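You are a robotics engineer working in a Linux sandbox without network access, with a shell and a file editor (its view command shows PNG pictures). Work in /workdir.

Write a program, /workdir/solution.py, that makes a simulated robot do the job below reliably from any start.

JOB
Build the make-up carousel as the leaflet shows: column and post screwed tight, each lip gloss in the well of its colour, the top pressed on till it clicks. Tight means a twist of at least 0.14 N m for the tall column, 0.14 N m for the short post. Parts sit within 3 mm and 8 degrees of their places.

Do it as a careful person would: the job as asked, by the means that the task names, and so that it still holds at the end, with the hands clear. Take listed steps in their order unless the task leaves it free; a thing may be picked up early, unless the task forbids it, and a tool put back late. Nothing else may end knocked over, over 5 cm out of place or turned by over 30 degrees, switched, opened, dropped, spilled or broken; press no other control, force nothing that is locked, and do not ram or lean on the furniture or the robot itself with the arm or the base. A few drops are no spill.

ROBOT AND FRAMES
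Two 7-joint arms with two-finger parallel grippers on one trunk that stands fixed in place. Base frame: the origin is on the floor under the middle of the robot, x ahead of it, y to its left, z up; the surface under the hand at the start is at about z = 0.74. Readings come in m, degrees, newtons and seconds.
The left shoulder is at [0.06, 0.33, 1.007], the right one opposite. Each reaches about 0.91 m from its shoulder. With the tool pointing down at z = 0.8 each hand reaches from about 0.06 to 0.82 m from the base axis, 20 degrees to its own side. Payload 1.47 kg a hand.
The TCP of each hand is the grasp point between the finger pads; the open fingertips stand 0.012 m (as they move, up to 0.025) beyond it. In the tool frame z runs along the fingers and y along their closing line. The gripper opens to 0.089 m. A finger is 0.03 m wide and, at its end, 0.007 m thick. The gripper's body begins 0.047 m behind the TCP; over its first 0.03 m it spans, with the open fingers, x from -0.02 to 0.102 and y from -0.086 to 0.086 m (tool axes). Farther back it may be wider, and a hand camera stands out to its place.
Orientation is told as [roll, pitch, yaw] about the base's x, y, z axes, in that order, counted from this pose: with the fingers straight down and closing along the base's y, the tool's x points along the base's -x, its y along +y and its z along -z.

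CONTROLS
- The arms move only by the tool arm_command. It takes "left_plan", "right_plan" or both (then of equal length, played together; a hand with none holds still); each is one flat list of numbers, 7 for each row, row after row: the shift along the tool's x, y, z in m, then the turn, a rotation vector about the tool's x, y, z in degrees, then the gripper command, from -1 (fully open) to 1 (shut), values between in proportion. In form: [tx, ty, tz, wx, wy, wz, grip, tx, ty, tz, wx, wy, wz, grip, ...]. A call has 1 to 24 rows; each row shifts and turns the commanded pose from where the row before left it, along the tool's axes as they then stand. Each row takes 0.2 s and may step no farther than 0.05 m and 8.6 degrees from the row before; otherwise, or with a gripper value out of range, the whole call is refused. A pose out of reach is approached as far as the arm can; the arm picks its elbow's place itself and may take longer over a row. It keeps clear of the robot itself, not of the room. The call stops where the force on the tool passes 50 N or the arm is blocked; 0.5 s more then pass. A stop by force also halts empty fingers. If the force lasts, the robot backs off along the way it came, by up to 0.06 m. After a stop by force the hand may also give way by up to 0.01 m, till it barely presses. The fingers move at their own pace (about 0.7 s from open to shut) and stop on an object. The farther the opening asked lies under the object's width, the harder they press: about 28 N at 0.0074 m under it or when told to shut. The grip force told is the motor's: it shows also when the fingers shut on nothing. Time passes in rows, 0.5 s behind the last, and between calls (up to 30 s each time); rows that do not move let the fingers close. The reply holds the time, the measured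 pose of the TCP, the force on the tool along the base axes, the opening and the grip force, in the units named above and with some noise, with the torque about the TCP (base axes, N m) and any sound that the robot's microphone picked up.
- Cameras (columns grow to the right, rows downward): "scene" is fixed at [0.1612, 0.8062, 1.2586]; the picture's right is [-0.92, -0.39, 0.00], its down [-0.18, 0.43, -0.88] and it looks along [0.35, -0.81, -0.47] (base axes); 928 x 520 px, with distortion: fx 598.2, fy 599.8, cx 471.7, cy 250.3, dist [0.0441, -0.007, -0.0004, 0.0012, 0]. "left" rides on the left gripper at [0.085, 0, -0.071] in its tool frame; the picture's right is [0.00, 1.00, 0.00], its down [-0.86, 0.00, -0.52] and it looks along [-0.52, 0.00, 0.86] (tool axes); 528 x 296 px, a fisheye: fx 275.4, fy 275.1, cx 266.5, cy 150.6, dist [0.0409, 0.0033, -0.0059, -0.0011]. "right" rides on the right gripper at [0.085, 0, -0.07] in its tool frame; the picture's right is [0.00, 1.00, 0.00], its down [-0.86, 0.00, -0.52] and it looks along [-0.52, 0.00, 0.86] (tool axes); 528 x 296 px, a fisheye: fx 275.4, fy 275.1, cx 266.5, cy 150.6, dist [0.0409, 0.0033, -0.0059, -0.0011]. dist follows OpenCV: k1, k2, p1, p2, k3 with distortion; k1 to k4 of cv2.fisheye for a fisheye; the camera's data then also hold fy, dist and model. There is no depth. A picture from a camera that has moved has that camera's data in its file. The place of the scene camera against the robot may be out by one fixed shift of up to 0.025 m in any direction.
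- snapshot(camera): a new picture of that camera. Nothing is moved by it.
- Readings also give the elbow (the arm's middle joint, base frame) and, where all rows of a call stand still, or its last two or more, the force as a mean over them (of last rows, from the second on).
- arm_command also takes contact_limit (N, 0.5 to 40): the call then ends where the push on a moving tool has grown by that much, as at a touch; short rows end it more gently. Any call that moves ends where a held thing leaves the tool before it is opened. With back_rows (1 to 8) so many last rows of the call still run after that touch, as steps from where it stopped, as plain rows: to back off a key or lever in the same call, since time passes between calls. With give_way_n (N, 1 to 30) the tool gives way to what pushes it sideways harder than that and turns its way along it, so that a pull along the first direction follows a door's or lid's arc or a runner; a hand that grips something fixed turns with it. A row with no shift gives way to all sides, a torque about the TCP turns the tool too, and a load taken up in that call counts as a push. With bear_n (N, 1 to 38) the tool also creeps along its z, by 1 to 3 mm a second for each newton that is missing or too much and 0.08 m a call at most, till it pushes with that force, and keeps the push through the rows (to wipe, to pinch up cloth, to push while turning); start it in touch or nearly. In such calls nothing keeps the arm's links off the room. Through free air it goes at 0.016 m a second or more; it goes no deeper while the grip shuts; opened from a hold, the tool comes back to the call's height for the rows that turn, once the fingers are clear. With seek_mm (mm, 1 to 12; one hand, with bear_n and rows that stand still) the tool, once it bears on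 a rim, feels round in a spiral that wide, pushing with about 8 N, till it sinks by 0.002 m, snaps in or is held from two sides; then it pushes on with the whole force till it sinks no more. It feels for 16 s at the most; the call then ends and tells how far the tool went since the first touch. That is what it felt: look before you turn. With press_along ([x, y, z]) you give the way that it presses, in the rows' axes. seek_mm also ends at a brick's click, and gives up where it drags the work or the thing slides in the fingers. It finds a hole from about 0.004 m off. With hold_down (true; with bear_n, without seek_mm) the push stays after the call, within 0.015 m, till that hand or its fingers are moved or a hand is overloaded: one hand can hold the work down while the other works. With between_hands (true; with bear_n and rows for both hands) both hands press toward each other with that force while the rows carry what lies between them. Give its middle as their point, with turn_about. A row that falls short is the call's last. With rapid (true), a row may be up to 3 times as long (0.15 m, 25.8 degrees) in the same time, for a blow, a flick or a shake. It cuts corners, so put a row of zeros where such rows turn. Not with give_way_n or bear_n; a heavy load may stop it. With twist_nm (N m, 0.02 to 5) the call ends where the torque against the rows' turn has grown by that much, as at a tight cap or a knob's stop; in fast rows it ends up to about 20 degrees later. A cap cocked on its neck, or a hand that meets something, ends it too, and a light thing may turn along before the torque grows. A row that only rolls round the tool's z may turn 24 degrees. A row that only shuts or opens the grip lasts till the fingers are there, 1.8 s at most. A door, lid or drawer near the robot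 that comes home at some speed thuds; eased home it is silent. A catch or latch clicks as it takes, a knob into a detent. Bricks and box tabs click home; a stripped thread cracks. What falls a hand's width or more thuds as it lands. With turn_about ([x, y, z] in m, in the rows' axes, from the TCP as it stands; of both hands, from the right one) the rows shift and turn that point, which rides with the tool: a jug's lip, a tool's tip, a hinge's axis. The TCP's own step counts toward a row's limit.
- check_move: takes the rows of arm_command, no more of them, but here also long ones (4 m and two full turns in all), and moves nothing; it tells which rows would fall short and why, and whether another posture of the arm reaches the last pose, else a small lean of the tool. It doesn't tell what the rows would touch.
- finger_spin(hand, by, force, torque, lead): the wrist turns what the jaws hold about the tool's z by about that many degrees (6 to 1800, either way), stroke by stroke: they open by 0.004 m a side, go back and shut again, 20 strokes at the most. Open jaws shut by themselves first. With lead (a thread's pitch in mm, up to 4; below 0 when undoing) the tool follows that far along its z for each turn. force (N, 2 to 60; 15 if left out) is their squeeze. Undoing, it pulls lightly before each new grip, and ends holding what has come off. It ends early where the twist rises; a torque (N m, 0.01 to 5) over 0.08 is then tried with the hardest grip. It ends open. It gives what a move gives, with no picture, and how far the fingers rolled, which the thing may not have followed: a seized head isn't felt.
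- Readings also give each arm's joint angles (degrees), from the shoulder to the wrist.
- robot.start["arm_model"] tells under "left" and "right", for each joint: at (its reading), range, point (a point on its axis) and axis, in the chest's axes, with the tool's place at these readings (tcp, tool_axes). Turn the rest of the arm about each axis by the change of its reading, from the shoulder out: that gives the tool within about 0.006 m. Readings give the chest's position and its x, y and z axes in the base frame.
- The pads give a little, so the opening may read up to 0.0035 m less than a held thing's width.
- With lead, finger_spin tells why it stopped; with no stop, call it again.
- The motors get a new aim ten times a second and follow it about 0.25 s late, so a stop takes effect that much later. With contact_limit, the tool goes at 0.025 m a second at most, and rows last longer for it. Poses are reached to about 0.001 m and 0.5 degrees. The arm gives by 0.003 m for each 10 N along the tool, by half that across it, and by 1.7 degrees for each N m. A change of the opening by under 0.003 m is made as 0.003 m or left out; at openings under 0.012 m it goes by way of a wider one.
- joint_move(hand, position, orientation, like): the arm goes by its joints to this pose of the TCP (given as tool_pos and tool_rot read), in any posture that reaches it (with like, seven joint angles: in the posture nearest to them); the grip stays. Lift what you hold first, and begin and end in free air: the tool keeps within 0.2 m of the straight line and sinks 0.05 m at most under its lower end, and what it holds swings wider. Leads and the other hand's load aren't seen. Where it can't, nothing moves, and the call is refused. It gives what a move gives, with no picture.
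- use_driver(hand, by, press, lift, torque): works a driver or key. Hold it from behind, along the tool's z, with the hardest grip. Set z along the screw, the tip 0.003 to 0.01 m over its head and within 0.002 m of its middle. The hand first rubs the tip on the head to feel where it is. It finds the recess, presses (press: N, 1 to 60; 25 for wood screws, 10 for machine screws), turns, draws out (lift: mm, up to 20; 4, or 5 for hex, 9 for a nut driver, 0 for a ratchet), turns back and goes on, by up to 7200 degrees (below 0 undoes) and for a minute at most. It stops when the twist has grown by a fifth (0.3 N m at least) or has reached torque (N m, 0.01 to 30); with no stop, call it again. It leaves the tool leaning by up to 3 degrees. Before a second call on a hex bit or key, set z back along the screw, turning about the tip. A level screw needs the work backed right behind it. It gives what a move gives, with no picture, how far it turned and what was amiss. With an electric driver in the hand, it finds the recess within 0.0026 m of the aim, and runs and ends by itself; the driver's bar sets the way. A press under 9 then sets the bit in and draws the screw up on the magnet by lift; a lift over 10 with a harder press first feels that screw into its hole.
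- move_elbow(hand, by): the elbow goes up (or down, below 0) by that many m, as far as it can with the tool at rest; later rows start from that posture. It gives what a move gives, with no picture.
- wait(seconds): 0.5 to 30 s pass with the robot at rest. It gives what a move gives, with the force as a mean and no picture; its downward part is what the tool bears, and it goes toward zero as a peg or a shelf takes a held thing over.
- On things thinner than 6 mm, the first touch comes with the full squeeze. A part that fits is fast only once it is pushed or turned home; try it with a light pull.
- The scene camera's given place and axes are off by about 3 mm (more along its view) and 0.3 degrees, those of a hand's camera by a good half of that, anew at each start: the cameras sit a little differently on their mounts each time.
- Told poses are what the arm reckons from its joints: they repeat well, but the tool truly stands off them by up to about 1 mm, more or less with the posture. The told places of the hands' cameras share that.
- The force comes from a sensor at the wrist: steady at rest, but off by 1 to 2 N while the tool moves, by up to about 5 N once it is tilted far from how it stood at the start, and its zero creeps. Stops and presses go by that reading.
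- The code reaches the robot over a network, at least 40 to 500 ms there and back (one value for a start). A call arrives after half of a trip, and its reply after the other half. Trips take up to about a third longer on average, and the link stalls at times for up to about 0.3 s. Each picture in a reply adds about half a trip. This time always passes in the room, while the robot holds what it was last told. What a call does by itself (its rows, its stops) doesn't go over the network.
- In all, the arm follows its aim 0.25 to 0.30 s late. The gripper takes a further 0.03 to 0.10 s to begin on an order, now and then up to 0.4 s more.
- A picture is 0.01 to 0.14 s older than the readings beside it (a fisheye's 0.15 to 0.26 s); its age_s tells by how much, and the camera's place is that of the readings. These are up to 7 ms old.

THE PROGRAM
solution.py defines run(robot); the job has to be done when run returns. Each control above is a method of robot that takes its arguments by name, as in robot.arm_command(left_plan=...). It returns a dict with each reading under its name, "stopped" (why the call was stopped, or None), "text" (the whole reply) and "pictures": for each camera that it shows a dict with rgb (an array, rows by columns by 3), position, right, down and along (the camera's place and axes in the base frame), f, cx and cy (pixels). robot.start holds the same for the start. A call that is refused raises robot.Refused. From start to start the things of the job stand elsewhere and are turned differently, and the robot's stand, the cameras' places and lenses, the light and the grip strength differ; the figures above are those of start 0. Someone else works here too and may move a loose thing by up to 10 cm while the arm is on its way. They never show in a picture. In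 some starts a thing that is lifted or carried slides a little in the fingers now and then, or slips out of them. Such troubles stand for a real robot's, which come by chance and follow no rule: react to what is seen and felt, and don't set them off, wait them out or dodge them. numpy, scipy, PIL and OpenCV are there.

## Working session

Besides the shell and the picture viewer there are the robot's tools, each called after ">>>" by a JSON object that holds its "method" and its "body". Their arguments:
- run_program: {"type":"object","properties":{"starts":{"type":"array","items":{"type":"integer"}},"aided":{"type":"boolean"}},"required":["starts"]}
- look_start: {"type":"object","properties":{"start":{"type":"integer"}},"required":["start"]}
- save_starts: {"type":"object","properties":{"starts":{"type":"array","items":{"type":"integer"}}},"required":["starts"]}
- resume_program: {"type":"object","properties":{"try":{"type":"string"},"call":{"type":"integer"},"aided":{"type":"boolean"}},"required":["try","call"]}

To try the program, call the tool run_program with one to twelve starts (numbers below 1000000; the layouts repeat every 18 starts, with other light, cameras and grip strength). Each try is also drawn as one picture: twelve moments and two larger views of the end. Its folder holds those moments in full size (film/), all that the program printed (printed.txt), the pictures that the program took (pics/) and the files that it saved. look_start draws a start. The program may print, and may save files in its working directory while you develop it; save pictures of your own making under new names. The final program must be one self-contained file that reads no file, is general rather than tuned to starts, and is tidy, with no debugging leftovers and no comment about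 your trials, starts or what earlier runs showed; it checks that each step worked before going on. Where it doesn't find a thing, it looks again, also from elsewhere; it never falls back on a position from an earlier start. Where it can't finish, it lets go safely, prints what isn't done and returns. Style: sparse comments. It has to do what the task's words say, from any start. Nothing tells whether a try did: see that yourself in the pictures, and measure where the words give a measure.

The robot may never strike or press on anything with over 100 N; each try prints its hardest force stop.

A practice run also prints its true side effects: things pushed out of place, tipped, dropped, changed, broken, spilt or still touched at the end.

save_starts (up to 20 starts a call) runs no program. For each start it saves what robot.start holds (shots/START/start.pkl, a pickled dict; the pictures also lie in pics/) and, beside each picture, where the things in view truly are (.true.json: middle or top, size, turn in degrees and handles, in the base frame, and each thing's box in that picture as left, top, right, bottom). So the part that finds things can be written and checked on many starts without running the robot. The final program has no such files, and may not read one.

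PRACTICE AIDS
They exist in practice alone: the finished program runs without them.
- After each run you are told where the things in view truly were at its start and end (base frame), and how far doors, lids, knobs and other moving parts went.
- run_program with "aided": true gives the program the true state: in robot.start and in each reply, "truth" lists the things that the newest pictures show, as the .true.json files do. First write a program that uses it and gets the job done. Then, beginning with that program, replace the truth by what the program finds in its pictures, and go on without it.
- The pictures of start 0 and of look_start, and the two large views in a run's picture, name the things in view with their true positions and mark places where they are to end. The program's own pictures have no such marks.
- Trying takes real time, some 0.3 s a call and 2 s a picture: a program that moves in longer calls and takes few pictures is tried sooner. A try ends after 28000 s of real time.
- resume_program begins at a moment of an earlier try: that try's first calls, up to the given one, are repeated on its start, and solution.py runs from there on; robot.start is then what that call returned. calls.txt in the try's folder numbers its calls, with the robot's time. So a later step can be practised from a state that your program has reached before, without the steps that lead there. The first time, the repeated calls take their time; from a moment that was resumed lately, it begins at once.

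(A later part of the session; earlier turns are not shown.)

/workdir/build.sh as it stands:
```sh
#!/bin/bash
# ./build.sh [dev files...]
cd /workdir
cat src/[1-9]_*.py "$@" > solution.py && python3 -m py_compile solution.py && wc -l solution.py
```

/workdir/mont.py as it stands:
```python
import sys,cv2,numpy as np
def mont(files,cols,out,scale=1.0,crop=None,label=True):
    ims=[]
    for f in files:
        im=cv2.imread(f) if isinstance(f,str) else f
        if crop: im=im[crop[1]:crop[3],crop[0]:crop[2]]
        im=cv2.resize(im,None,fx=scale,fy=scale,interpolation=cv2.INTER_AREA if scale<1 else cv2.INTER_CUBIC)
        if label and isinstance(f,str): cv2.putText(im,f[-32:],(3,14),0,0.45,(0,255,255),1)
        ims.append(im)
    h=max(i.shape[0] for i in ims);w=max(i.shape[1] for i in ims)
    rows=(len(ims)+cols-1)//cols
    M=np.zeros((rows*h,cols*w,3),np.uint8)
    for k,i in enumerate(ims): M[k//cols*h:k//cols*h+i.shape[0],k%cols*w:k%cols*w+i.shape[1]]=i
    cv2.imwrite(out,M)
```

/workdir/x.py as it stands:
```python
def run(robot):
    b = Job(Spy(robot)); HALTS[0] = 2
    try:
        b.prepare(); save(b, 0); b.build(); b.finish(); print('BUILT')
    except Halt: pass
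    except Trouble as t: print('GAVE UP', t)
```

View /workdir/runs/027_start4/film.png

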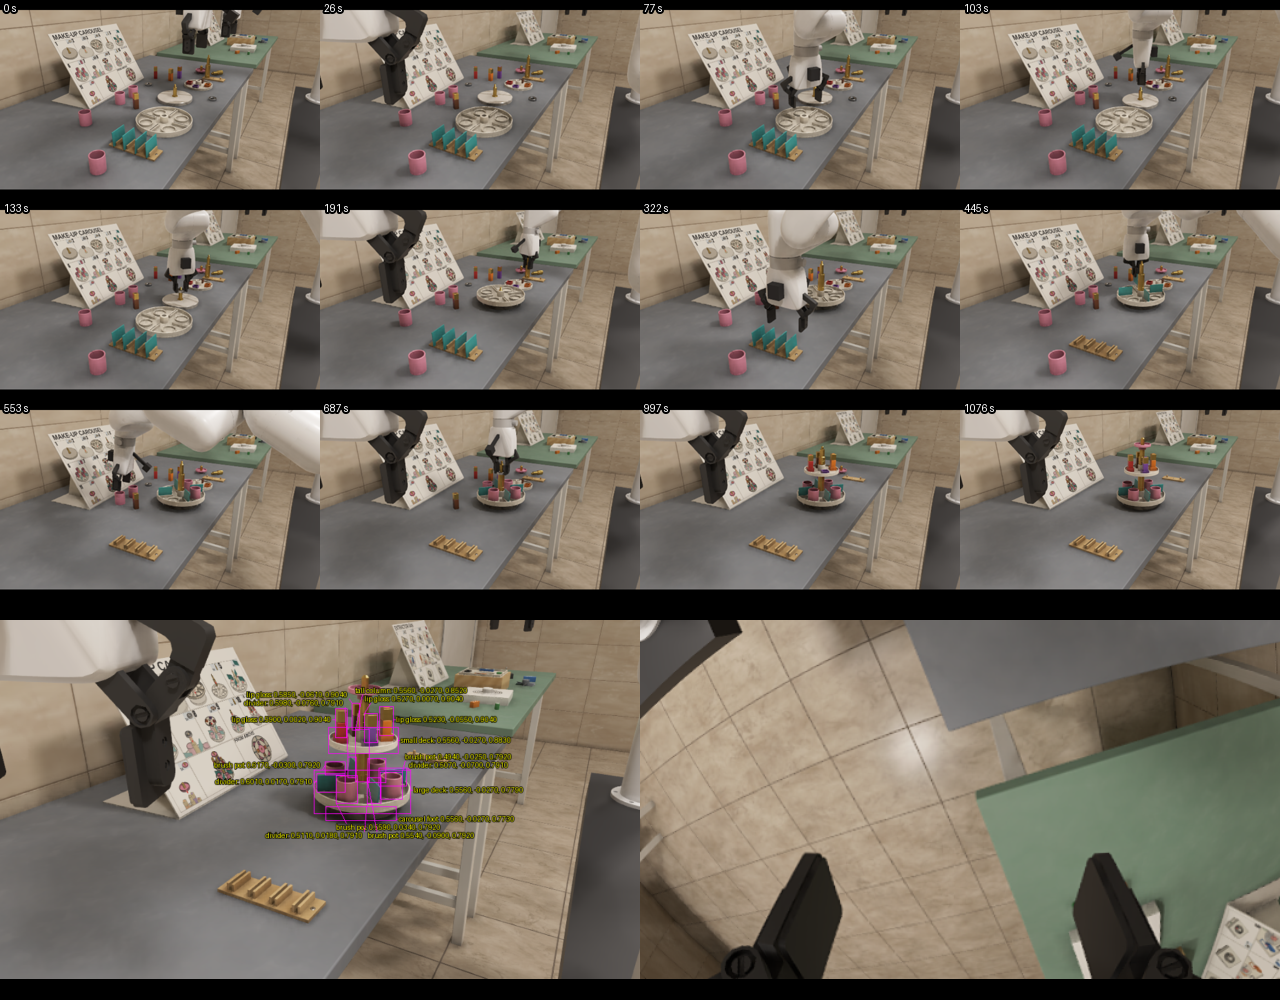

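```bash
cd /workdir && ls runs/027_start2/pics/*.png | sed -n '10,15p'; grep -n "out of reach" runs/027_start[134]/log.txt | cut -c1-330; python3 -c "
from mont import mont
import glob,cv2
f=sorted(glob.glob('runs/027_start2/pics/*.png'))[11:14]
mont(f+[cv2.resize(cv2.imread(glob.glob('runs/027_start1/o%03d*'%i)[0]),None,fx=.5,fy=.5,interpolation=3) for i in (190,192,226)],3,'v/a.png',1.2)"
```

```text
runs/027_start2/pics/024_right.png
runs/027_start2/pics/027_right.png
runs/027_start2/pics/030_right.png
runs/027_start2/pics/032_right.png
runs/027_start2/pics/035_right.png
runs/027_start2/pics/039_right.png
runs/027_start1/log.txt:475:475 arm_command {'right_plan': 17} 1018.7 [0.6071, -0.0181, 1.0288] [-0.1, 0.3, -166.4] [0.9, 0.3, 0.9] [-0.06, 0.16, 0.01] 0.018 [174.5, -59.2, -92.5, 56.8, -62.6, 104.1, 40.5] right hand out of reach, approached as far as the arm can: row 12 (row 12: joint 1 at its end (1 is at the shoulder); short 
runs/027_start1/log.txt:476:476 arm_command {'right_plan': 2} 1020.4 [0.6063, -0.0177, 1.0351] [-0.1, 0.4, -166.4] [0.9, 0.2, 0.7] [-0.05, 0.14, 0.01] 0.018 [175.2, -60.3, -89.7, 55.4, -65.2, 106.2, 40.8] right hand out of reach, approached as far as the arm can: row 1 (row 1: joint 1 at its end (1 is at the shoulder); short by 
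runs/027_start4/log.txt:306:306 arm_command {'right_plan': 14} 594.0 [0.742, -0.0035, 0.8288] [0.0, 15.4, -149.4] [0.6, -0.2, -0.3] [0.02, 0.06, 0.04] 0.0886 [175.5, -87.4, -86.9, 53.6, -94.7, 79.4, 18.8] right hand out of reach, approached as far as the arm can: row 12 (row 12: joint 1 at its end (1 is at the shoulder); short b
runs/027_start4/log.txt:307:307 arm_command {'right_plan': 2} 595.0 [0.7412, -0.0037, 0.8488] [0.1, 15.7, -149.3] [0.6, 0.0, -0.4] [0.01, 0.06, 0.03] 0.0886 [175.4, -83.2, -91.3, 53.6, -88.9, 78.1, 18.8] right hand out of reach, approached as far as the arm can: row 2 (row 2: joint 1 at its end (1 is at the shoulder); short by 0
```

View /workdir/v/a.png

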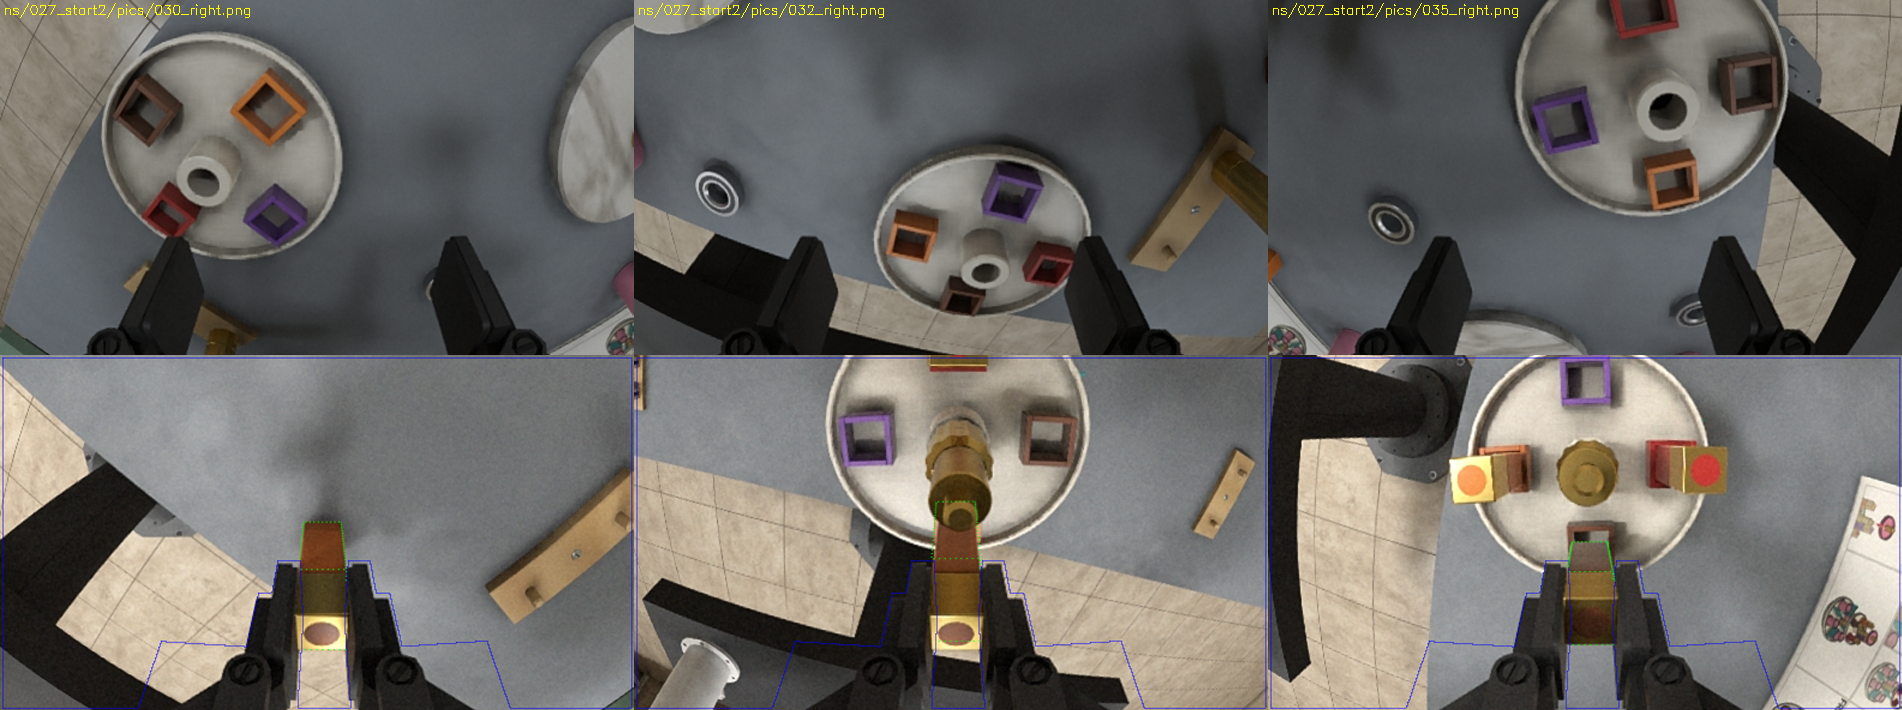

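```bash
cd /workdir && ls && wc -l src/*.py && cat full.sh res.sh final.sh
```

```text
__pycache__
build.sh
col.py
dev.py
devcam.py
ed.py
final.sh
full.sh
m1.py
m2.py
meas.py
mont.py
pics
res.sh
runs
shots
side.py
solution.py
src
start0
t_dims.py
t_find.py
t_plan.py
t_site.py
v
x.py
  414 src/1_see.py
  232 src/2_find.py
  130 src/3_arm.py
  186 src/4_bench.py
  191 src/5_handle.py
  192 src/6_job.py
 1345 total
#!/bin/bash
cat > /workdir/x.py <<EOT
def run(robot):
    b = Job(Spy(robot)); HALTS[0] = ${1:-1}
    try:
        b.prepare(); save(b, 0); b.build(); b.finish(); print('BUILT')
    except Halt: pass
    except Trouble as t: print('GAVE UP', t)
EOT
/workdir/build.sh dev.py x.py
#!/bin/bash
# res.sh RUN STATE HALTS : build a dev solution that resumes from a saved state; prints the call number
n=$(grep "SAVED $2 +" /workdir/runs/$1/trace.txt | tail -1 | awk '{print $4}')
cat > /workdir/x.py <<EOT
def run(robot):
    b = Job(Spy(robot, $n)); HALTS[0] = ${3:-1}; load(b, '$1/state_$2.pkl')
    try:
        ${4:-b.build()}
        b.finish(); print('BUILT')
    except Halt: pass
    except Trouble as t: print('GAVE UP', t)
EOT
/workdir/build.sh dev.py x.py; echo call $n; wc -l /workdir/runs/$1/calls.txt
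#!/bin/bash
cd /workdir
cat src/[1-9]_*.py | grep -v '^ *\(trace\|save\|halt\)(' > solution.py && python3 -m py_compile solution.py && wc -l solution.py
```

```bash
cd /workdir && cat src/1_see.py src/2_find.py
```

```text
"""Builds the make-up carousel with two arms, guided by the hand cameras and by touch."""
import contextlib
import copy
import functools
import itertools

import cv2
import numpy as np
from scipy import ndimage
from scipy.spatial.transform import Rotation

MM = 0.001
TABLE = 0.74
UP = np.array([0.0, 0.0, 1.0])
DOWN = np.diag([-1.0, 1.0, -1.0])


# ---------------------------------------------------------------- geometry

def pose(x=0.0, y=0.0, z=0.0, roll=0.0, pitch=0.0, yaw=0.0):
    T = np.eye(4)
    T[:3, :3] = Rotation.from_euler("xyz", [roll, pitch, yaw], degrees=True).as_matrix()
    T[:3, 3] = x, y, z
    return T


def moved(T, x=0.0, y=0.0, z=0.0):
    return pose(x, y, z) @ T


def turned(T, yaw):
    out = pose(yaw=yaw) @ T
    out[:3, 3] = T[:3, 3]
    return out


def twist(v):
    T = pose(*v[:3])
    T[:3, :3] = Rotation.from_rotvec(v[3:]).as_matrix()
    return T


def apply(T, points):
    return np.asarray(points) @ T[:3, :3].T + T[:3, 3]


def inv(T):
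    return np.linalg.inv(T)


def norm(v):
    return np.linalg.norm(v, axis=-1)


def wrap(angle, period=360.0):
    return (angle + period / 2) % period - period / 2


def bearing(v):
    return np.degrees(np.arctan2(v[1], v[0]))


def between(a, b):
    return np.degrees(np.arccos(np.clip(a @ b / (norm(a) * norm(b)), -1, 1)))


def ring_of(r, n=40):
    a = np.arange(n) * 2 * np.pi / n
    return r * np.stack([np.cos(a), np.sin(a)], 1)


def box_of(hx, hy):
    return np.array([[hx, hy], [-hx, hy], [-hx, -hy], [hx, -hy]], float)


def placed(outline, radius, yaw):
    return (outline + [radius, 0]) @ pose(yaw=yaw)[:2, :2].T


# ---------------------------------------------------------------- the parts

# Each channel is a mix of red, green and blue that is high on a face of that colour.
CHANNELS = {"light": (.33, .34, .33), "brass": (.6, .4, -1), "pink": (.8, -1, .2), "teal": (-1, .6, .4),
            "red": (1, -.5, -.5), "orange": (1, 0, -1), "brown": (1.4, -.4, -1), "purple": (.3, -1, .7)}
# Ranges of hue, saturation and value.
COLOURS = {"purple": (-115, -70, .28, 1, .1, 2), "pink": (-48, -10, .2, 1, .08, 2), "red": (-9, 9, .42, 1, .12, 2),
           "brown": (9, 27, .25, .62, .1, .45), "orange": (19, 31, .6, 1, .26, 2), "brass": (31, 56, .42, 1, .12, 2),
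           "teal": (-200, -160, .3, 1, .1, 2), "light": (-200, 160, 0, .22, .54, 2)}
GLOSSES = ("red", "orange", "brown", "purple")


class Shape:
    """Prisms and the edges that a camera can see of them, in mm over the middle of the base."""

    def __init__(self, period=None):
        self.period = period
        self.solids, self.hulls, self.edges = [], [], np.zeros((0, 14))

    def edge(self, a, b, left, right, colour, solid=-1):
        a, b = np.array(a) * MM, np.array(b) * MM
        n = max(1, round(norm(b - a) / 0.002))
        points = a + np.outer((np.arange(n) + 0.5) / n, b - a)
        rest = np.r_[(b - a) / norm(b - a), left, right, list(CHANNELS).index(colour), solid]
        self.edges = np.r_[self.edges, np.c_[points, np.tile(rest, (n, 1))]]

    def rim(self, outline, z, hole=False):
        """The border of a light face that looks up."""
        outline = outline[::-1] if hole else outline
        for a, b in zip(outline, np.roll(outline, -1, 0)):
            self.edge([*a, z], [*b, z], UP, 0 * UP, "light")
        return self

    def solid(self, outline, z0, z1, colour=None):
        corners = np.array([[*p, z] for z in (z0, z1) for p in outline]) * MM
        self.solids.append(corners)
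        if colour:
            ahead = np.roll(outline, -1, 0)
            sides = np.c_[(ahead - outline)[:, ::-1] * [1, -1], np.zeros(len(outline))]
            for a, b, side, before in zip(outline, ahead, sides, np.roll(sides, 1, 0)):
                self.edge([*a, z1], [*b, z1], UP, side, colour, len(self.hulls))
                self.edge([*a, z0], [*b, z0], side, -UP, colour, len(self.hulls))
                self.edge([*a, z0], [*a, z1], before, side, colour, len(self.hulls))
            self.hulls.append((corners, colour))
        return self

    def rods(self, colour, *steps):
        for r, z0, z1 in steps:
            self.solid(ring_of(r, 24 if r < 15 else 48), z0, z1, colour)
        return self

    @property
    def corners(self):
        return np.vstack(self.solids)

    def points(self):
        """Points all over the surface."""
        rims = [np.linspace(a, b, 6) for corners in self.solids for a, b in zip(*np.split(corners, 2))]
        return np.vstack([np.vstack(rims) * [k, k, 1] for k in (1, 0.7, 0.4)])

    @property
    def height(self):
        return self.corners[:, 2].max()

    @property
    def radius(self):
        return norm(self.corners[:, :2]).max()


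SEAT_R, SLOT_R, WELL_R = 62.0, 64.0, 44.0
HUB_H = 28.3


def deck(outer, rim_height):
    shape = Shape(90).solid(ring_of(outer), 0, rim_height).solid(ring_of(13.3), 0, HUB_H)
    shape.rim(ring_of(outer, 120), rim_height).rim(ring_of(outer - 3, 120), rim_height, hole=True)
    return shape.rim(ring_of(13.3), HUB_H).rim(ring_of(8, 30), HUB_H, hole=True)


def large_deck():
    shape = deck(95, 18)
    for yaw in range(0, 360, 90):
        shape.rim(placed(ring_of(23.5), SEAT_R, yaw + 45), 12)
        shape.rim(placed(ring_of(20.45), SEAT_R, yaw + 45), 12, hole=True)
        for side in (-3.6, 3.6):
            wall = placed(box_of(25, 1.53) + [0, side], SLOT_R, yaw)
            for a, b in (wall[:2], wall[2:]):
                shape.edge([*a, 14], [*b, 14], UP, 0 * UP, "light")
    return shape


def small_deck(colours=()):
    shape = deck(66.2, 11.7)
    for k, colour in enumerate(colours):
        shape.solid(placed(box_of(12.4, 12.4), WELL_R, 90 * k), 4.5, 17.1, colour)
    return shape


SHAPES = {
    "foot": Shape().solid(ring_of(72), 0, 12).rim(ring_of(72, 100), 12)
                   .rods("brass", (12, 12, 16), (7.5, 16, 53.5), (3.7, 53.5, 65.7)),
    "ring": Shape().solid(ring_of(17), 0, 9).rim(ring_of(14.35), 9, hole=True).rim(ring_of(11.05), 9),
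    "large deck": large_deck(),
    "small deck": small_deck(),
    "column": Shape().rods("brass", (12.2, 0, 65.5), (7.3, 65.5, 103), (3.7, 103, 115.2)),
    "post": Shape().rods("brass", (12.3, 0, 26.3), (8.6, 26.3, 55.8), (4.1, 55.8, 64.8)),
    "divider": Shape(180).solid(box_of(27.5, 1.5), 0, 44, "teal"),
    "pot": Shape().rods("pink", (20, 0, 46)).rim(ring_of(17), 46, hole=True),
    "top": Shape().solid(ring_of(12), 0, 12.5).rods("pink", (31, 12.5, 20)).rods("brass", (6.9, 14.7, 38))
                  .solid(ring_of(4), 38, 43).rim(ring_of(28, 60), 20, hole=True),
    **{colour: Shape(90).solid(box_of(8.7, 8.7), 0, 39, colour).solid(box_of(8.8, 8.8), 39, 62, "brass")
       for colour in GLOSSES},
}


# ---------------------------------------------------------------- the hand

def fingertip(opening):
    """How far the fingertips stand beyond the TCP."""
    return np.sqrt(0.055 ** 2 - (opening / 2 - 0.009) ** 2) - 0.0303


def hand_boxes(opening):
    """Lower and upper corners of boxes round the hand in the tool frame; the first six are the fingers."""
    w, tip = opening / 2, fingertip(opening)
    boxes = []
    for half, y0, y1, z0, z1 in ((.015, w, w + .007, tip - .04, tip), (.009, w + .007, w + .013, tip - .04, tip - .011),
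                                 (.015, w + .003, w + .036, -.085, tip - .04)):
        boxes += [((-half, y0, z0), (half, y1, z1)), ((-half, -y1, z0), (half, -y0, z1))]
    boxes += [((-.028, -.04, -.09), (.028, .04, -.05)), ((-.04, -.052, -.3), (.04, .052, -.09)),
              ((-.06, -.02, -.127), (-.03, .02, -.087)), ((.072, -.016, -.11), (.111, .016, -.068)),
              ((.03, -.012, -.14), (.08, .012, -.087)), ((-.11, -.11, -.3), (.11, .11, -.2))]
    return np.array(boxes)


def box_points(box, spacing):
    axes = [np.linspace(a, b, int(np.ceil((b - a) / spacing)) + 1) for a, b in box.T]
    points = np.stack(np.meshgrid(*axes), -1).reshape(-1, 3)
    return points[((points == box[0]) | (points == box[1])).any(1)]


@functools.cache
def hand_points(opening, spacing):
    return np.vstack([box_points(box, spacing) for box in hand_boxes(opening)])


# ---------------------------------------------------------------- pictures

class Eye:
    """What is known of one hand camera: its colour balance and the error of its mount."""

    def __init__(self, picture, tool):
        self.tool = inv(camera_pose(picture)) @ tool
        self.table_colour = None
        self.mount = np.eye(4)


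def camera_pose(picture):
    T = pose(*picture["position"])
    T[:3, :3] = Rotation.from_matrix(np.array([picture[key] for key in ("right", "down", "along")]).T).as_matrix()
    return T


class View:
    def __init__(self, picture, eye, opening):
        self.eye, self.rgb = eye, np.asarray(picture["rgb"], np.float32)
        self.h, self.w = self.rgb.shape[:2]
        self.f, self.centre = np.array([picture["f"], picture["fy"]]), np.array([picture["cx"], picture["cy"]])
        self.dist = np.r_[np.array(picture["dist"])[::-1], 1]
        self.told = camera_pose(picture)
        self.tool = self.told @ eye.tool
        self.cache = {}
        fingers = [self.cover(apply(self.tool, box_points(box, 1))) for box in hand_boxes(opening)[:6]]
        self.clear = 1 - cv2.dilate(np.max(fingers, 0), np.ones((7, 7) if opening > 0.06 else (2, 2), np.uint8))
        self.clear[:2] = self.clear[-2:] = self.clear[:, :2] = self.clear[:, -2:] = 0

    @property
    def camera(self):
        return self.told @ self.eye.mount

    def without(self, parts, above=TABLE):
        """This view with whatever of the parts stands higher than a level blanked out."""
        view = copy.copy(self)
        for corners in (apply(part.T, corners) for part in parts for corners in part.shape.solids):
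            if corners[:, 2].max() > above:
                cover = self.cover(np.maximum(corners, [-np.inf, -np.inf, above]))
                view.clear = view.clear * (1 - cv2.dilate(cover, np.ones((5, 5), np.uint8)))
        return view

    def project(self, points):
        camera = self.camera
        q = (points - camera[:3, 3]) @ camera[:3, :3]
        r = np.hypot(q[..., 0], q[..., 1]) + 1e-12
        angle = np.minimum(np.arctan2(r, q[..., 2]), 1.4)
        return q[..., :2] * (angle * np.polyval(self.dist, angle ** 2) / r)[..., None] * self.f + self.centre

    def cover(self, points):
        hull = cv2.convexHull(np.round(self.project(points) * 8).astype(np.int32))
        return cv2.fillConvexPoly(np.zeros((self.h, self.w), np.uint8), hull, 1, shift=3)

    @staticmethod
    def sample(image, uv, border=cv2.BORDER_CONSTANT):
        uv = uv.astype(np.float32)
        if uv.ndim == 2:
            return View.sample(image, uv[None], border)[0] if len(uv) else np.zeros(0)
        return cv2.remap(image, uv[..., 0], uv[..., 1], cv2.INTER_LINEAR, borderMode=border)

    def table_pixels(self):
        x, y = np.meshgrid(np.arange(.45, .8, .01), np.arange(-.55, .5, .01))
        uv = self.project(np.stack([x, y, 0 * x + TABLE], -1))
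        return self.sample(cv2.blur(self.rgb, (3, 3)), uv)[self.sample(self.clear, uv) > 0]

    def balanced(self, blur):
        return cv2.GaussianBlur(self.rgb, (0, 0), blur) * (0.425 / self.eye.table_colour).astype(np.float32)

    def channels(self, blur):
        """All channels, one under the other."""
        if blur not in self.cache:
            mixed = self.balanced(blur) @ np.array(list(CHANNELS.values()), np.float32).T
            self.cache[blur] = np.ascontiguousarray(np.vstack(mixed.transpose(2, 0, 1)))
        return self.cache[blur]

    def mask(self, colour):
        if colour not in self.cache:
            image = self.balanced(0.8)
            if colour == "table":
                mask = (np.ptp(image, axis=2) < 0.02 + 0.09 * image[..., 1]) & (abs(image[..., 1] - 0.38) < 0.2)
            else:
                h, s, v = cv2.split(cv2.cvtColor(image * np.float32([0.94, 1, 1.08]), cv2.COLOR_RGB2HSV))
                h = (h + 200) % 360 - 200
                h0, h1, s0, s1, v0, v1 = COLOURS[colour]
                mask = (h > h0) & (h <= h1) & (s >= s0) & (s <= s1) & (v > v0) & (v < v1)
            self.cache[colour] = mask.astype(np.float32)
        return self.cache[colour]

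    def outline(self, shape, T):
        """The shape's visible edges: points, pixels, outward normals, channel offsets and pixels per metre."""
        E = shape.edges
        sight = apply(inv(T), self.camera[:3, 3]) - E[:, :3]
        side = ((E[:, 6:9] * sight).sum(1) > 0).astype(int) - ((E[:, 9:12] * sight).sum(1) > 0)
        E, side = E[side != 0], side[side != 0]
        points = apply(T, E[:, :3])
        uv = self.project(points)
        J = np.stack([self.project(points + 1e-4 * axis) - uv for axis in np.eye(3)], 2) / 1e-4
        along = np.einsum("nij,nj->ni", J, E[:, 3:6] @ T[:3, :3].T * side[:, None])
        normal = along[:, ::-1] * [-1, 1] / (norm(along)[:, None] + 1e-9)
        keep = self.sample(self.clear, uv) > 0
        for k, (corners, colour) in enumerate(shape.hulls if len(shape.hulls) > 1 else ()):
            hides = [i for i, (other, c) in enumerate(shape.hulls)
                     if i != k and (c == colour or other[-1, 2] < corners[-1, 2])]
            keep &= ~(np.isin(E[:, 13], hides) & (self.sample(self.cover(apply(T, corners)), uv + 2 * normal) > 0))
        return points[keep], uv[keep], normal[keep], np.outer(E[keep, 12], [0, self.h]), J[keep]

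    def edges_near(self, uv, normal, channel, reach):
        """How far along each normal the nearest edge lies, and how clear it is."""
        s = np.arange(-reach - 0.75, reach + 0.8, 0.25)
        line = (uv + channel)[:, None] + s[:, None] * normal[:, None]
        along = normal[:, None, ::-1] * [1, -1]
        profile = sum(self.sample(self.channels(0.6), line + k * along) for k in (-1, 0, 1)) / 3
        fall, s = profile[:, :-6] - profile[:, 6:], s[3:-3]
        peak = np.zeros_like(fall, bool)
        peak[:, 1:-1] = (fall[:, 1:-1] >= fall[:, :-2]) & (fall[:, 1:-1] >= fall[:, 2:])
        merit = np.where(peak, np.sqrt(np.maximum(fall, 0)) * np.exp(-0.4 * (s / reach) ** 2), 0)
        i, rows = np.clip(merit.argmax(1), 1, len(s) - 2), np.arange(len(uv))
        a, b, c = fall[rows, i - 1], fall[rows, i], fall[rows, i + 1]
        offset = s[i] + 0.25 * np.clip((a - c) / (2 * (a - 2 * b + c) - 1e-9), -1, 1)
        return offset, np.clip((b - 0.015) / 0.03, 0, 1) * (merit[rows, i] > 0)


def sweep(shape, T, views, span, step, yaws=(0,)):
    """The best match among all level shifts and the given turns of a pose."""
    ticks = np.arange(-round(span / step), round(span / step) + 1) * step
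    shifts = np.array(list(itertools.product(ticks, ticks)))
    best = (-np.inf, T)
    for yaw in yaws:
        trial, score, count = turned(T, yaw), np.zeros(len(shifts)), 10
        for view in views:
            _, uv, normal, channel, J = view.outline(shape, trial)
            if len(uv):
                gap = float(np.clip(np.round(0.7 * step * np.median(norm(J[:, 0]))), 1, 3))
                image = view.channels(0.7 * gap)
                at = uv + channel + np.einsum("nij,kj->kni", J[:, :, :2], shifts)
                fall = view.sample(image, at - gap * normal) - view.sample(image, at + gap * normal)
                score += np.tanh(fall / 0.08).sum(1)
                count += len(uv)
        if score.max() / count > best[0]:
            best = (score.max() / count, moved(trial, *shifts[score.argmax()]))
    return best[1]


def fit(shape, T, views, sigma, frame=None, reaches=(3, 2, 1.5, 1.5), eye=None):
    """Refines a pose on the edges and tells the share of them that match.

    sigma: how far it may be out, in mm and degrees along and about the axes of frame.
    eye: a camera whose mount is refined as well."""
    frame = pose(*T[:3, 3]) if frame is None else frame
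    sigma = np.r_[sigma, [2, 2, 2, .2, .2, .2] if eye else np.zeros(6)] * np.tile([MM] * 3 + [np.pi / 180] * 3, 2)
    prior, total, start, share = 1 / (sigma + 1e-7) ** 2, np.zeros(12), T, 0.0
    mount = eye.mount if eye else None
    for reach in reaches:
        rows, offsets, weights = [], [], []
        for view in views:
            points, uv, normal, channel, J = view.outline(shape, T)
            if len(uv):
                offset, weight = view.edges_near(uv, normal, channel, reach)
                g = np.einsum("ni,nij->nj", normal, J)
                blocks = [np.c_[g @ F[:3, :3], np.cross(points - F[:3, 3], g) @ F[:3, :3]] for F in (frame, view.camera)]
                rows.append(np.c_[blocks[0], -blocks[1]])
                offsets.append(offset)
                weights.append(weight)
        if sum(map(len, rows)) < 12:
            return T, 0.0
        A, offset, weight = np.vstack(rows), np.concatenate(offsets), np.concatenate(weights)
        step = np.zeros(12)
        for k in range(8):
            robust = 2 * weight / (1 + ((offset - A @ step) / (reach * (1 if k < 2 else 0.3))) ** 2)
            step = np.linalg.solve(A.T @ (A * robust[:, None]) + np.diag(prior), A.T @ (robust * offset) - prior * total)
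        total += step
        T = frame @ twist(total[:6]) @ inv(frame) @ start
        if eye:
            eye.mount = mount @ twist(total[6:])
        share = np.mean(weight * (abs(offset - A @ step) < 0.8))
    return T, share


def painted(shape, T, views):
    """The share of the shape's picture that has the colour it should."""
    good = count = 0
    for view in views:
        covers = [(view.cover(apply(T, corners)), colour) for corners, colour in shape.hulls]
        whole = cv2.erode(np.max([cover for cover, _ in covers], 0), np.ones((3, 3), np.uint8)) * view.clear
        good += (whole * np.max([cover * view.mask(colour) for cover, colour in covers], 0)).sum()
        count += whole.sum()
    return good / max(count, 1)


# ---------------------------------------------------------------- finding things on the table

CELL = 0.0025
ORIGIN = np.array([0.22, -0.80])
GRID = ORIGIN + CELL * np.stack(np.meshgrid(np.arange(320), np.arange(640), indexing="ij"), -1)
DECKS = ("large deck", "small deck")
PEG_H, RACK_H = 0.008, 0.006


class Part:
    def __init__(self, kind, T, score=1.0):
        self.kind, self.T, self.score, self.shape = kind, T, score, SHAPES[kind]
        self.on = self.wells = None

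    @property
    def middle(self):
        return apply(self.T, [0, 0, self.shape.height / 2])

    @property
    def upright(self):
        return self.T[2, 2] > 0.9

    @property
    def corners(self):
        return apply(self.T, self.shape.corners)

    def __str__(self):
        return f"{self.kind} lip gloss" if self.kind in GLOSSES else self.kind


def cells(xy):
    index = np.round((np.asarray(xy)[..., :2] - ORIGIN) / CELL).astype(int)
    return np.clip(index[..., 0], 0, GRID.shape[0] - 1), np.clip(index[..., 1], 0, GRID.shape[1] - 1)


def disc(radius):
    n = int(np.ceil(radius / CELL))
    return (np.hypot(*np.mgrid[-n:n + 1, -n:n + 1]) * CELL <= radius + 1e-9).astype(np.uint8)


def footprint(points):
    hull = cv2.convexHull(np.round((points[:, 1::-1] - ORIGIN[::-1]) / CELL * 8).astype(np.int32))
    return cv2.fillConvexPoly(np.zeros(GRID.shape[:2], np.uint8), hull, 1, shift=3)


def distances(mask):
    """How far each cell is from the mask."""
    return ndimage.distance_transform_edt(mask == 0) * CELL


def cheapest(cost):
    return GRID[np.unravel_index(cost.argmin(), cost.shape)]


def sharpness(view, points):
    sight = view.camera[:3, 3] - points
    return np.maximum(sight[..., 2], 0) / norm(sight) ** 3


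def plan_views(views, images, height):
    """Pictures laid out on a level plane, each with the weight of its cells."""
    for view, image in zip(views, images):
        if ("plan", height) not in view.cache:
            points = np.dstack([GRID, np.full(GRID.shape[:2], TABLE + height)])
            view.cache["plan", height] = np.float32(view.project(points)), np.float32(sharpness(view, points))
        uv, weight = view.cache["plan", height]
        yield view.sample(image, uv), view.sample(view.clear, uv) * weight


def blend(views, images, height):
    layers = list(plan_views(views, images, height))
    return sum(image * weight for image, weight in layers) / (sum(weight for _, weight in layers) + 0.5)


def vote(views, colour, height):
    return blend(views, [view.mask(colour) for view in views], height)


def peaks(score, apart, least, most):
    found, score = [], score.copy()
    while len(found) < most and score.max() > least:
        found.append(cheapest(-score))
        score[norm(GRID - found[-1]) < apart] = -np.inf
    return found


def band(image, r0, r1):
    kernel = disc(r1).astype(np.float32)
    if r0:
        kernel -= np.pad(disc(r0), (len(kernel) - len(disc(r0))) // 2)
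    return cv2.filter2D(np.float32(image), -1, kernel / kernel.sum())


def best_views(views, point, count=3):
    point = np.array(point)
    around = point + np.c_[ring_of(0.025, 8), np.zeros(8)]
    merit = [sharpness(view, point) * view.sample(view.clear, view.project(around)).mean() ** 2 for view in views]
    return [views[i] for i in np.argsort(merit)[::-1][:count] if merit[i] > 0.25 * max(merit)]


def candidates(kind, views):
    """Places where the colours suggest a part of this kind."""
    if kind == "ring":
        grey = [np.log(view.balanced(0.8)[..., 1] + 0.05) for view in views]
        lines = [np.minimum(abs(image - cv2.GaussianBlur(image, (0, 0), 2.5)), 0.08) / 0.08 for image in grey]
        lines, bare = blend(views, lines, 0.008), vote(views, "table", 0.008)
        plain = (band(bare, 0.02, 0.03) > 0.6) & (band(bare, 0, 0.017) > 0.2)
        return peaks(plain * (np.minimum(band(lines, 0, 0.011), band(lines, 0.011, 0.017)) - band(lines, 0.022, 0.03)),
                     0.02, 0.05, 14)
    if kind == "foot" or kind in DECKS:
        light, r = vote(views, "light", 0.012), SHAPES[kind].radius
        return peaks(band(light, r - 0.02, r) + band(light, 0, r) - 2 * band(light, r + 0.004, r + 0.016), 0.06, 0.4, 4)
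    colour, r = SHAPES[kind].hulls[0][1], min(SHAPES[kind].radius, 0.02)
    return peaks(band(vote(views, colour, 0.015), 0, r), 0.03, 0.15, 14 if colour in ("pink", "brass") else 6)


def postures(kind, fallen):
    """Resting poses about the part's middle, with the turns to try."""
    shape = SHAPES[kind]
    if kind not in ("post", "divider") or (fallen and kind == "post"):
        yield pose(z=PEG_H if kind == "column" else 0), range(0, 90, 10) if kind in GLOSSES else (0,)
    if fallen and kind == "column":
        yield pose(), (0,)
    if kind == "post" or (fallen and kind in ("column", "pot", "divider") + GLOSSES):
        rest = pose(0, shape.height / 2, shape.corners[:, 1].max(), roll=90)
        yield rest, range(0, 360, 10)


def well_colours(T, views):
    """The small deck's pose with the red well on its x axis, and the wells' colours counted round from there."""
    angles = np.arange(0, 360, 3)
    walls = [np.c_[placed(np.vstack([box_of(11, 11), ring_of(11, 4)]), WELL_R, a), np.full(8, 16)] * MM for a in angles]
    walls = apply(T, np.array(walls))
    votes = {colour: sum(view.sample(view.mask(colour), view.project(walls)).mean(1) for view in views)
             for colour in GLOSSES}
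    _, first, order = max((sum(votes[colour][(i + 30 * k) % 120] for k, colour in enumerate(order)), i, order)
                          for order in itertools.permutations(GLOSSES) if order[0] == "red" for i in range(120))
    return turned(T, angles[first]), order


def examine(kind, T, yaws, views, span=0.015, wells=None):
    """Fits one kind of part near a pose and scores the match."""
    part = Part(kind, T)
    centre, sigma = pose(*part.middle[:2], TABLE), (5, 5, 0, 0, 0, 10 if part.shape.period or not part.upright else 0)
    trials = [centre @ pose(yaw=yaw) @ inv(centre) @ T for yaw in yaws]
    if kind == "divider" and part.upright:
        trials = [pose(*T[:3, 3], yaw=bearing(T[:, 0]), roll=lean) for lean in range(-6, 7, 2)]
        sigma = (5, 5, 0, 1.5, 0, 2)
    trials = [sweep(part.shape, trial, views, span, 0.003 if len(yaws) > 1 else 0.0015) for trial in trials]
    if len(trials) > 1:
        trials = [fit(part.shape, trial, views, sigma, frame=trial if part.upright else None, reaches=(3, 2))
                  for trial in trials]
        trials = [max(trials, key=lambda trial: trial[1] * painted(part.shape, trial[0], views))[0]]
    T = trials[0]
    if kind == "small deck":
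        T, part.wells = (T, wells) if wells else well_colours(T, views)
        part.shape = small_deck(part.wells)
    if kind in DECKS:
        T = sweep(part.shape, T, views, 0.0015, 0.0015, np.arange(-45, 45, 1.5))
    part.T, part.score = fit(part.shape, T, views, sigma, frame=T if part.upright else None)
    if part.shape.hulls:
        part.score = np.sqrt(part.score * painted(part.shape, part.T, views))
    return part


def detect(kind, views, known, fallen=False):
    """Parts of this kind that aren't among the known ones, the likeliest first."""
    taken = np.zeros(GRID.shape[:2], np.uint8)
    for part in known:
        taken |= footprint(part.corners)
    found = []
    for x, y in candidates(kind, views):
        near = best_views(views, (x, y, TABLE + 0.02))
        if near and not taken[cells((x, y))]:
            found += [examine(kind, pose(x, y, TABLE) @ rest, yaws, near) for rest, yaws in postures(kind, fallen)]
    distinct = []
    for part in sorted(found, key=lambda part: -part.score):
        if not taken[cells(part.middle)] and all(norm((part.middle - other.middle)[:2]) > 0.03 for other in distinct):
            distinct.append(part)
    return distinct


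def rack_guess(views):
    """Rough poses of the four dividers, which stand side by side."""
    teal = np.min([vote(views, "teal", height) for height in (0.03, 0.04)], 0)
    labels, count = ndimage.label(cv2.morphologyEx(np.uint8(teal > 0.4), cv2.MORPH_CLOSE, disc(0.02)))
    if not count:
        return []
    points = GRID[labels == np.bincount(labels.ravel())[1:].argmax() + 1]
    rack = Shape()
    for k in range(4):
        rack.solid(box_of(27.5, 1.5) + [0, 36 * k - 54], 0, 44, "teal")
    axis = np.linalg.svd(points - points.mean(0), full_matrices=False)[2][0]
    T = pose(*points.mean(0), TABLE + RACK_H, yaw=bearing(axis) + 90)
    near = best_views(views, T[:3, 3], 4)
    T = fit(rack, sweep(rack, T, near, 0.03, 0.003, range(-20, 21, 2)), near, (3, 3, 0, 0, 0, 3))[0]
    return [Part("divider", T @ pose(y=(36 * k - 54) * MM), painted(rack, T, near)) for k in range(4)]


class Table:
    """The table's extent and the height of whatever stands on it besides the parts."""

    def __init__(self, views, parts):
        layers = list(plan_views(views, [view.mask("table") for view in views], 0.0))
        best = np.max([weight for _, weight in layers], 0)
        bare = np.max([mask * (weight > 0.3 * best) for mask, weight in layers], 0) > 0.6
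        mostly = vote(views, "table", 0.0) > 0.6
        labels, _ = ndimage.label(cv2.morphologyEx(np.uint8(mostly), cv2.MORPH_OPEN, disc(0.015)))
        self.top = footprint(np.vstack([GRID[labels == np.bincount(labels.ravel())[1:].argmax() + 1],
                                        *(part.corners[:, :2] for part in parts)]))
        fixed = np.uint8(~bare) * self.top
        for part in parts:
            if part.kind not in ("divider", "column"):
                fixed *= 1 - cv2.dilate(footprint(part.corners), disc(0.012))
        fixed = cv2.morphologyEx(cv2.morphologyEx(fixed, cv2.MORPH_OPEN, disc(0.005)), cv2.MORPH_CLOSE, disc(0.01))
        labels, count = ndimage.label(fixed)
        fixed[:] = 0
        for blob in (GRID[labels == k + 1] for k in range(count)):
            if len(blob) * CELL ** 2 > 0.0015:
                fixed |= footprint(blob)
        fixed[int(GRID.shape[0] * 0.9):] = 1
        self.fixed = np.float32(fixed * np.clip(1.7 * distances(1 - fixed) - 0.02, 0.022, 0.25))

    def heights(self, parts):
        heights = self.fixed.copy()
        for part in parts:
            for corners in part.shape.solids:
                corners = apply(part.T, corners)
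                heights = np.maximum(heights, footprint(corners) * np.float32(corners[:, 2].max() - TABLE))
        return heights
```

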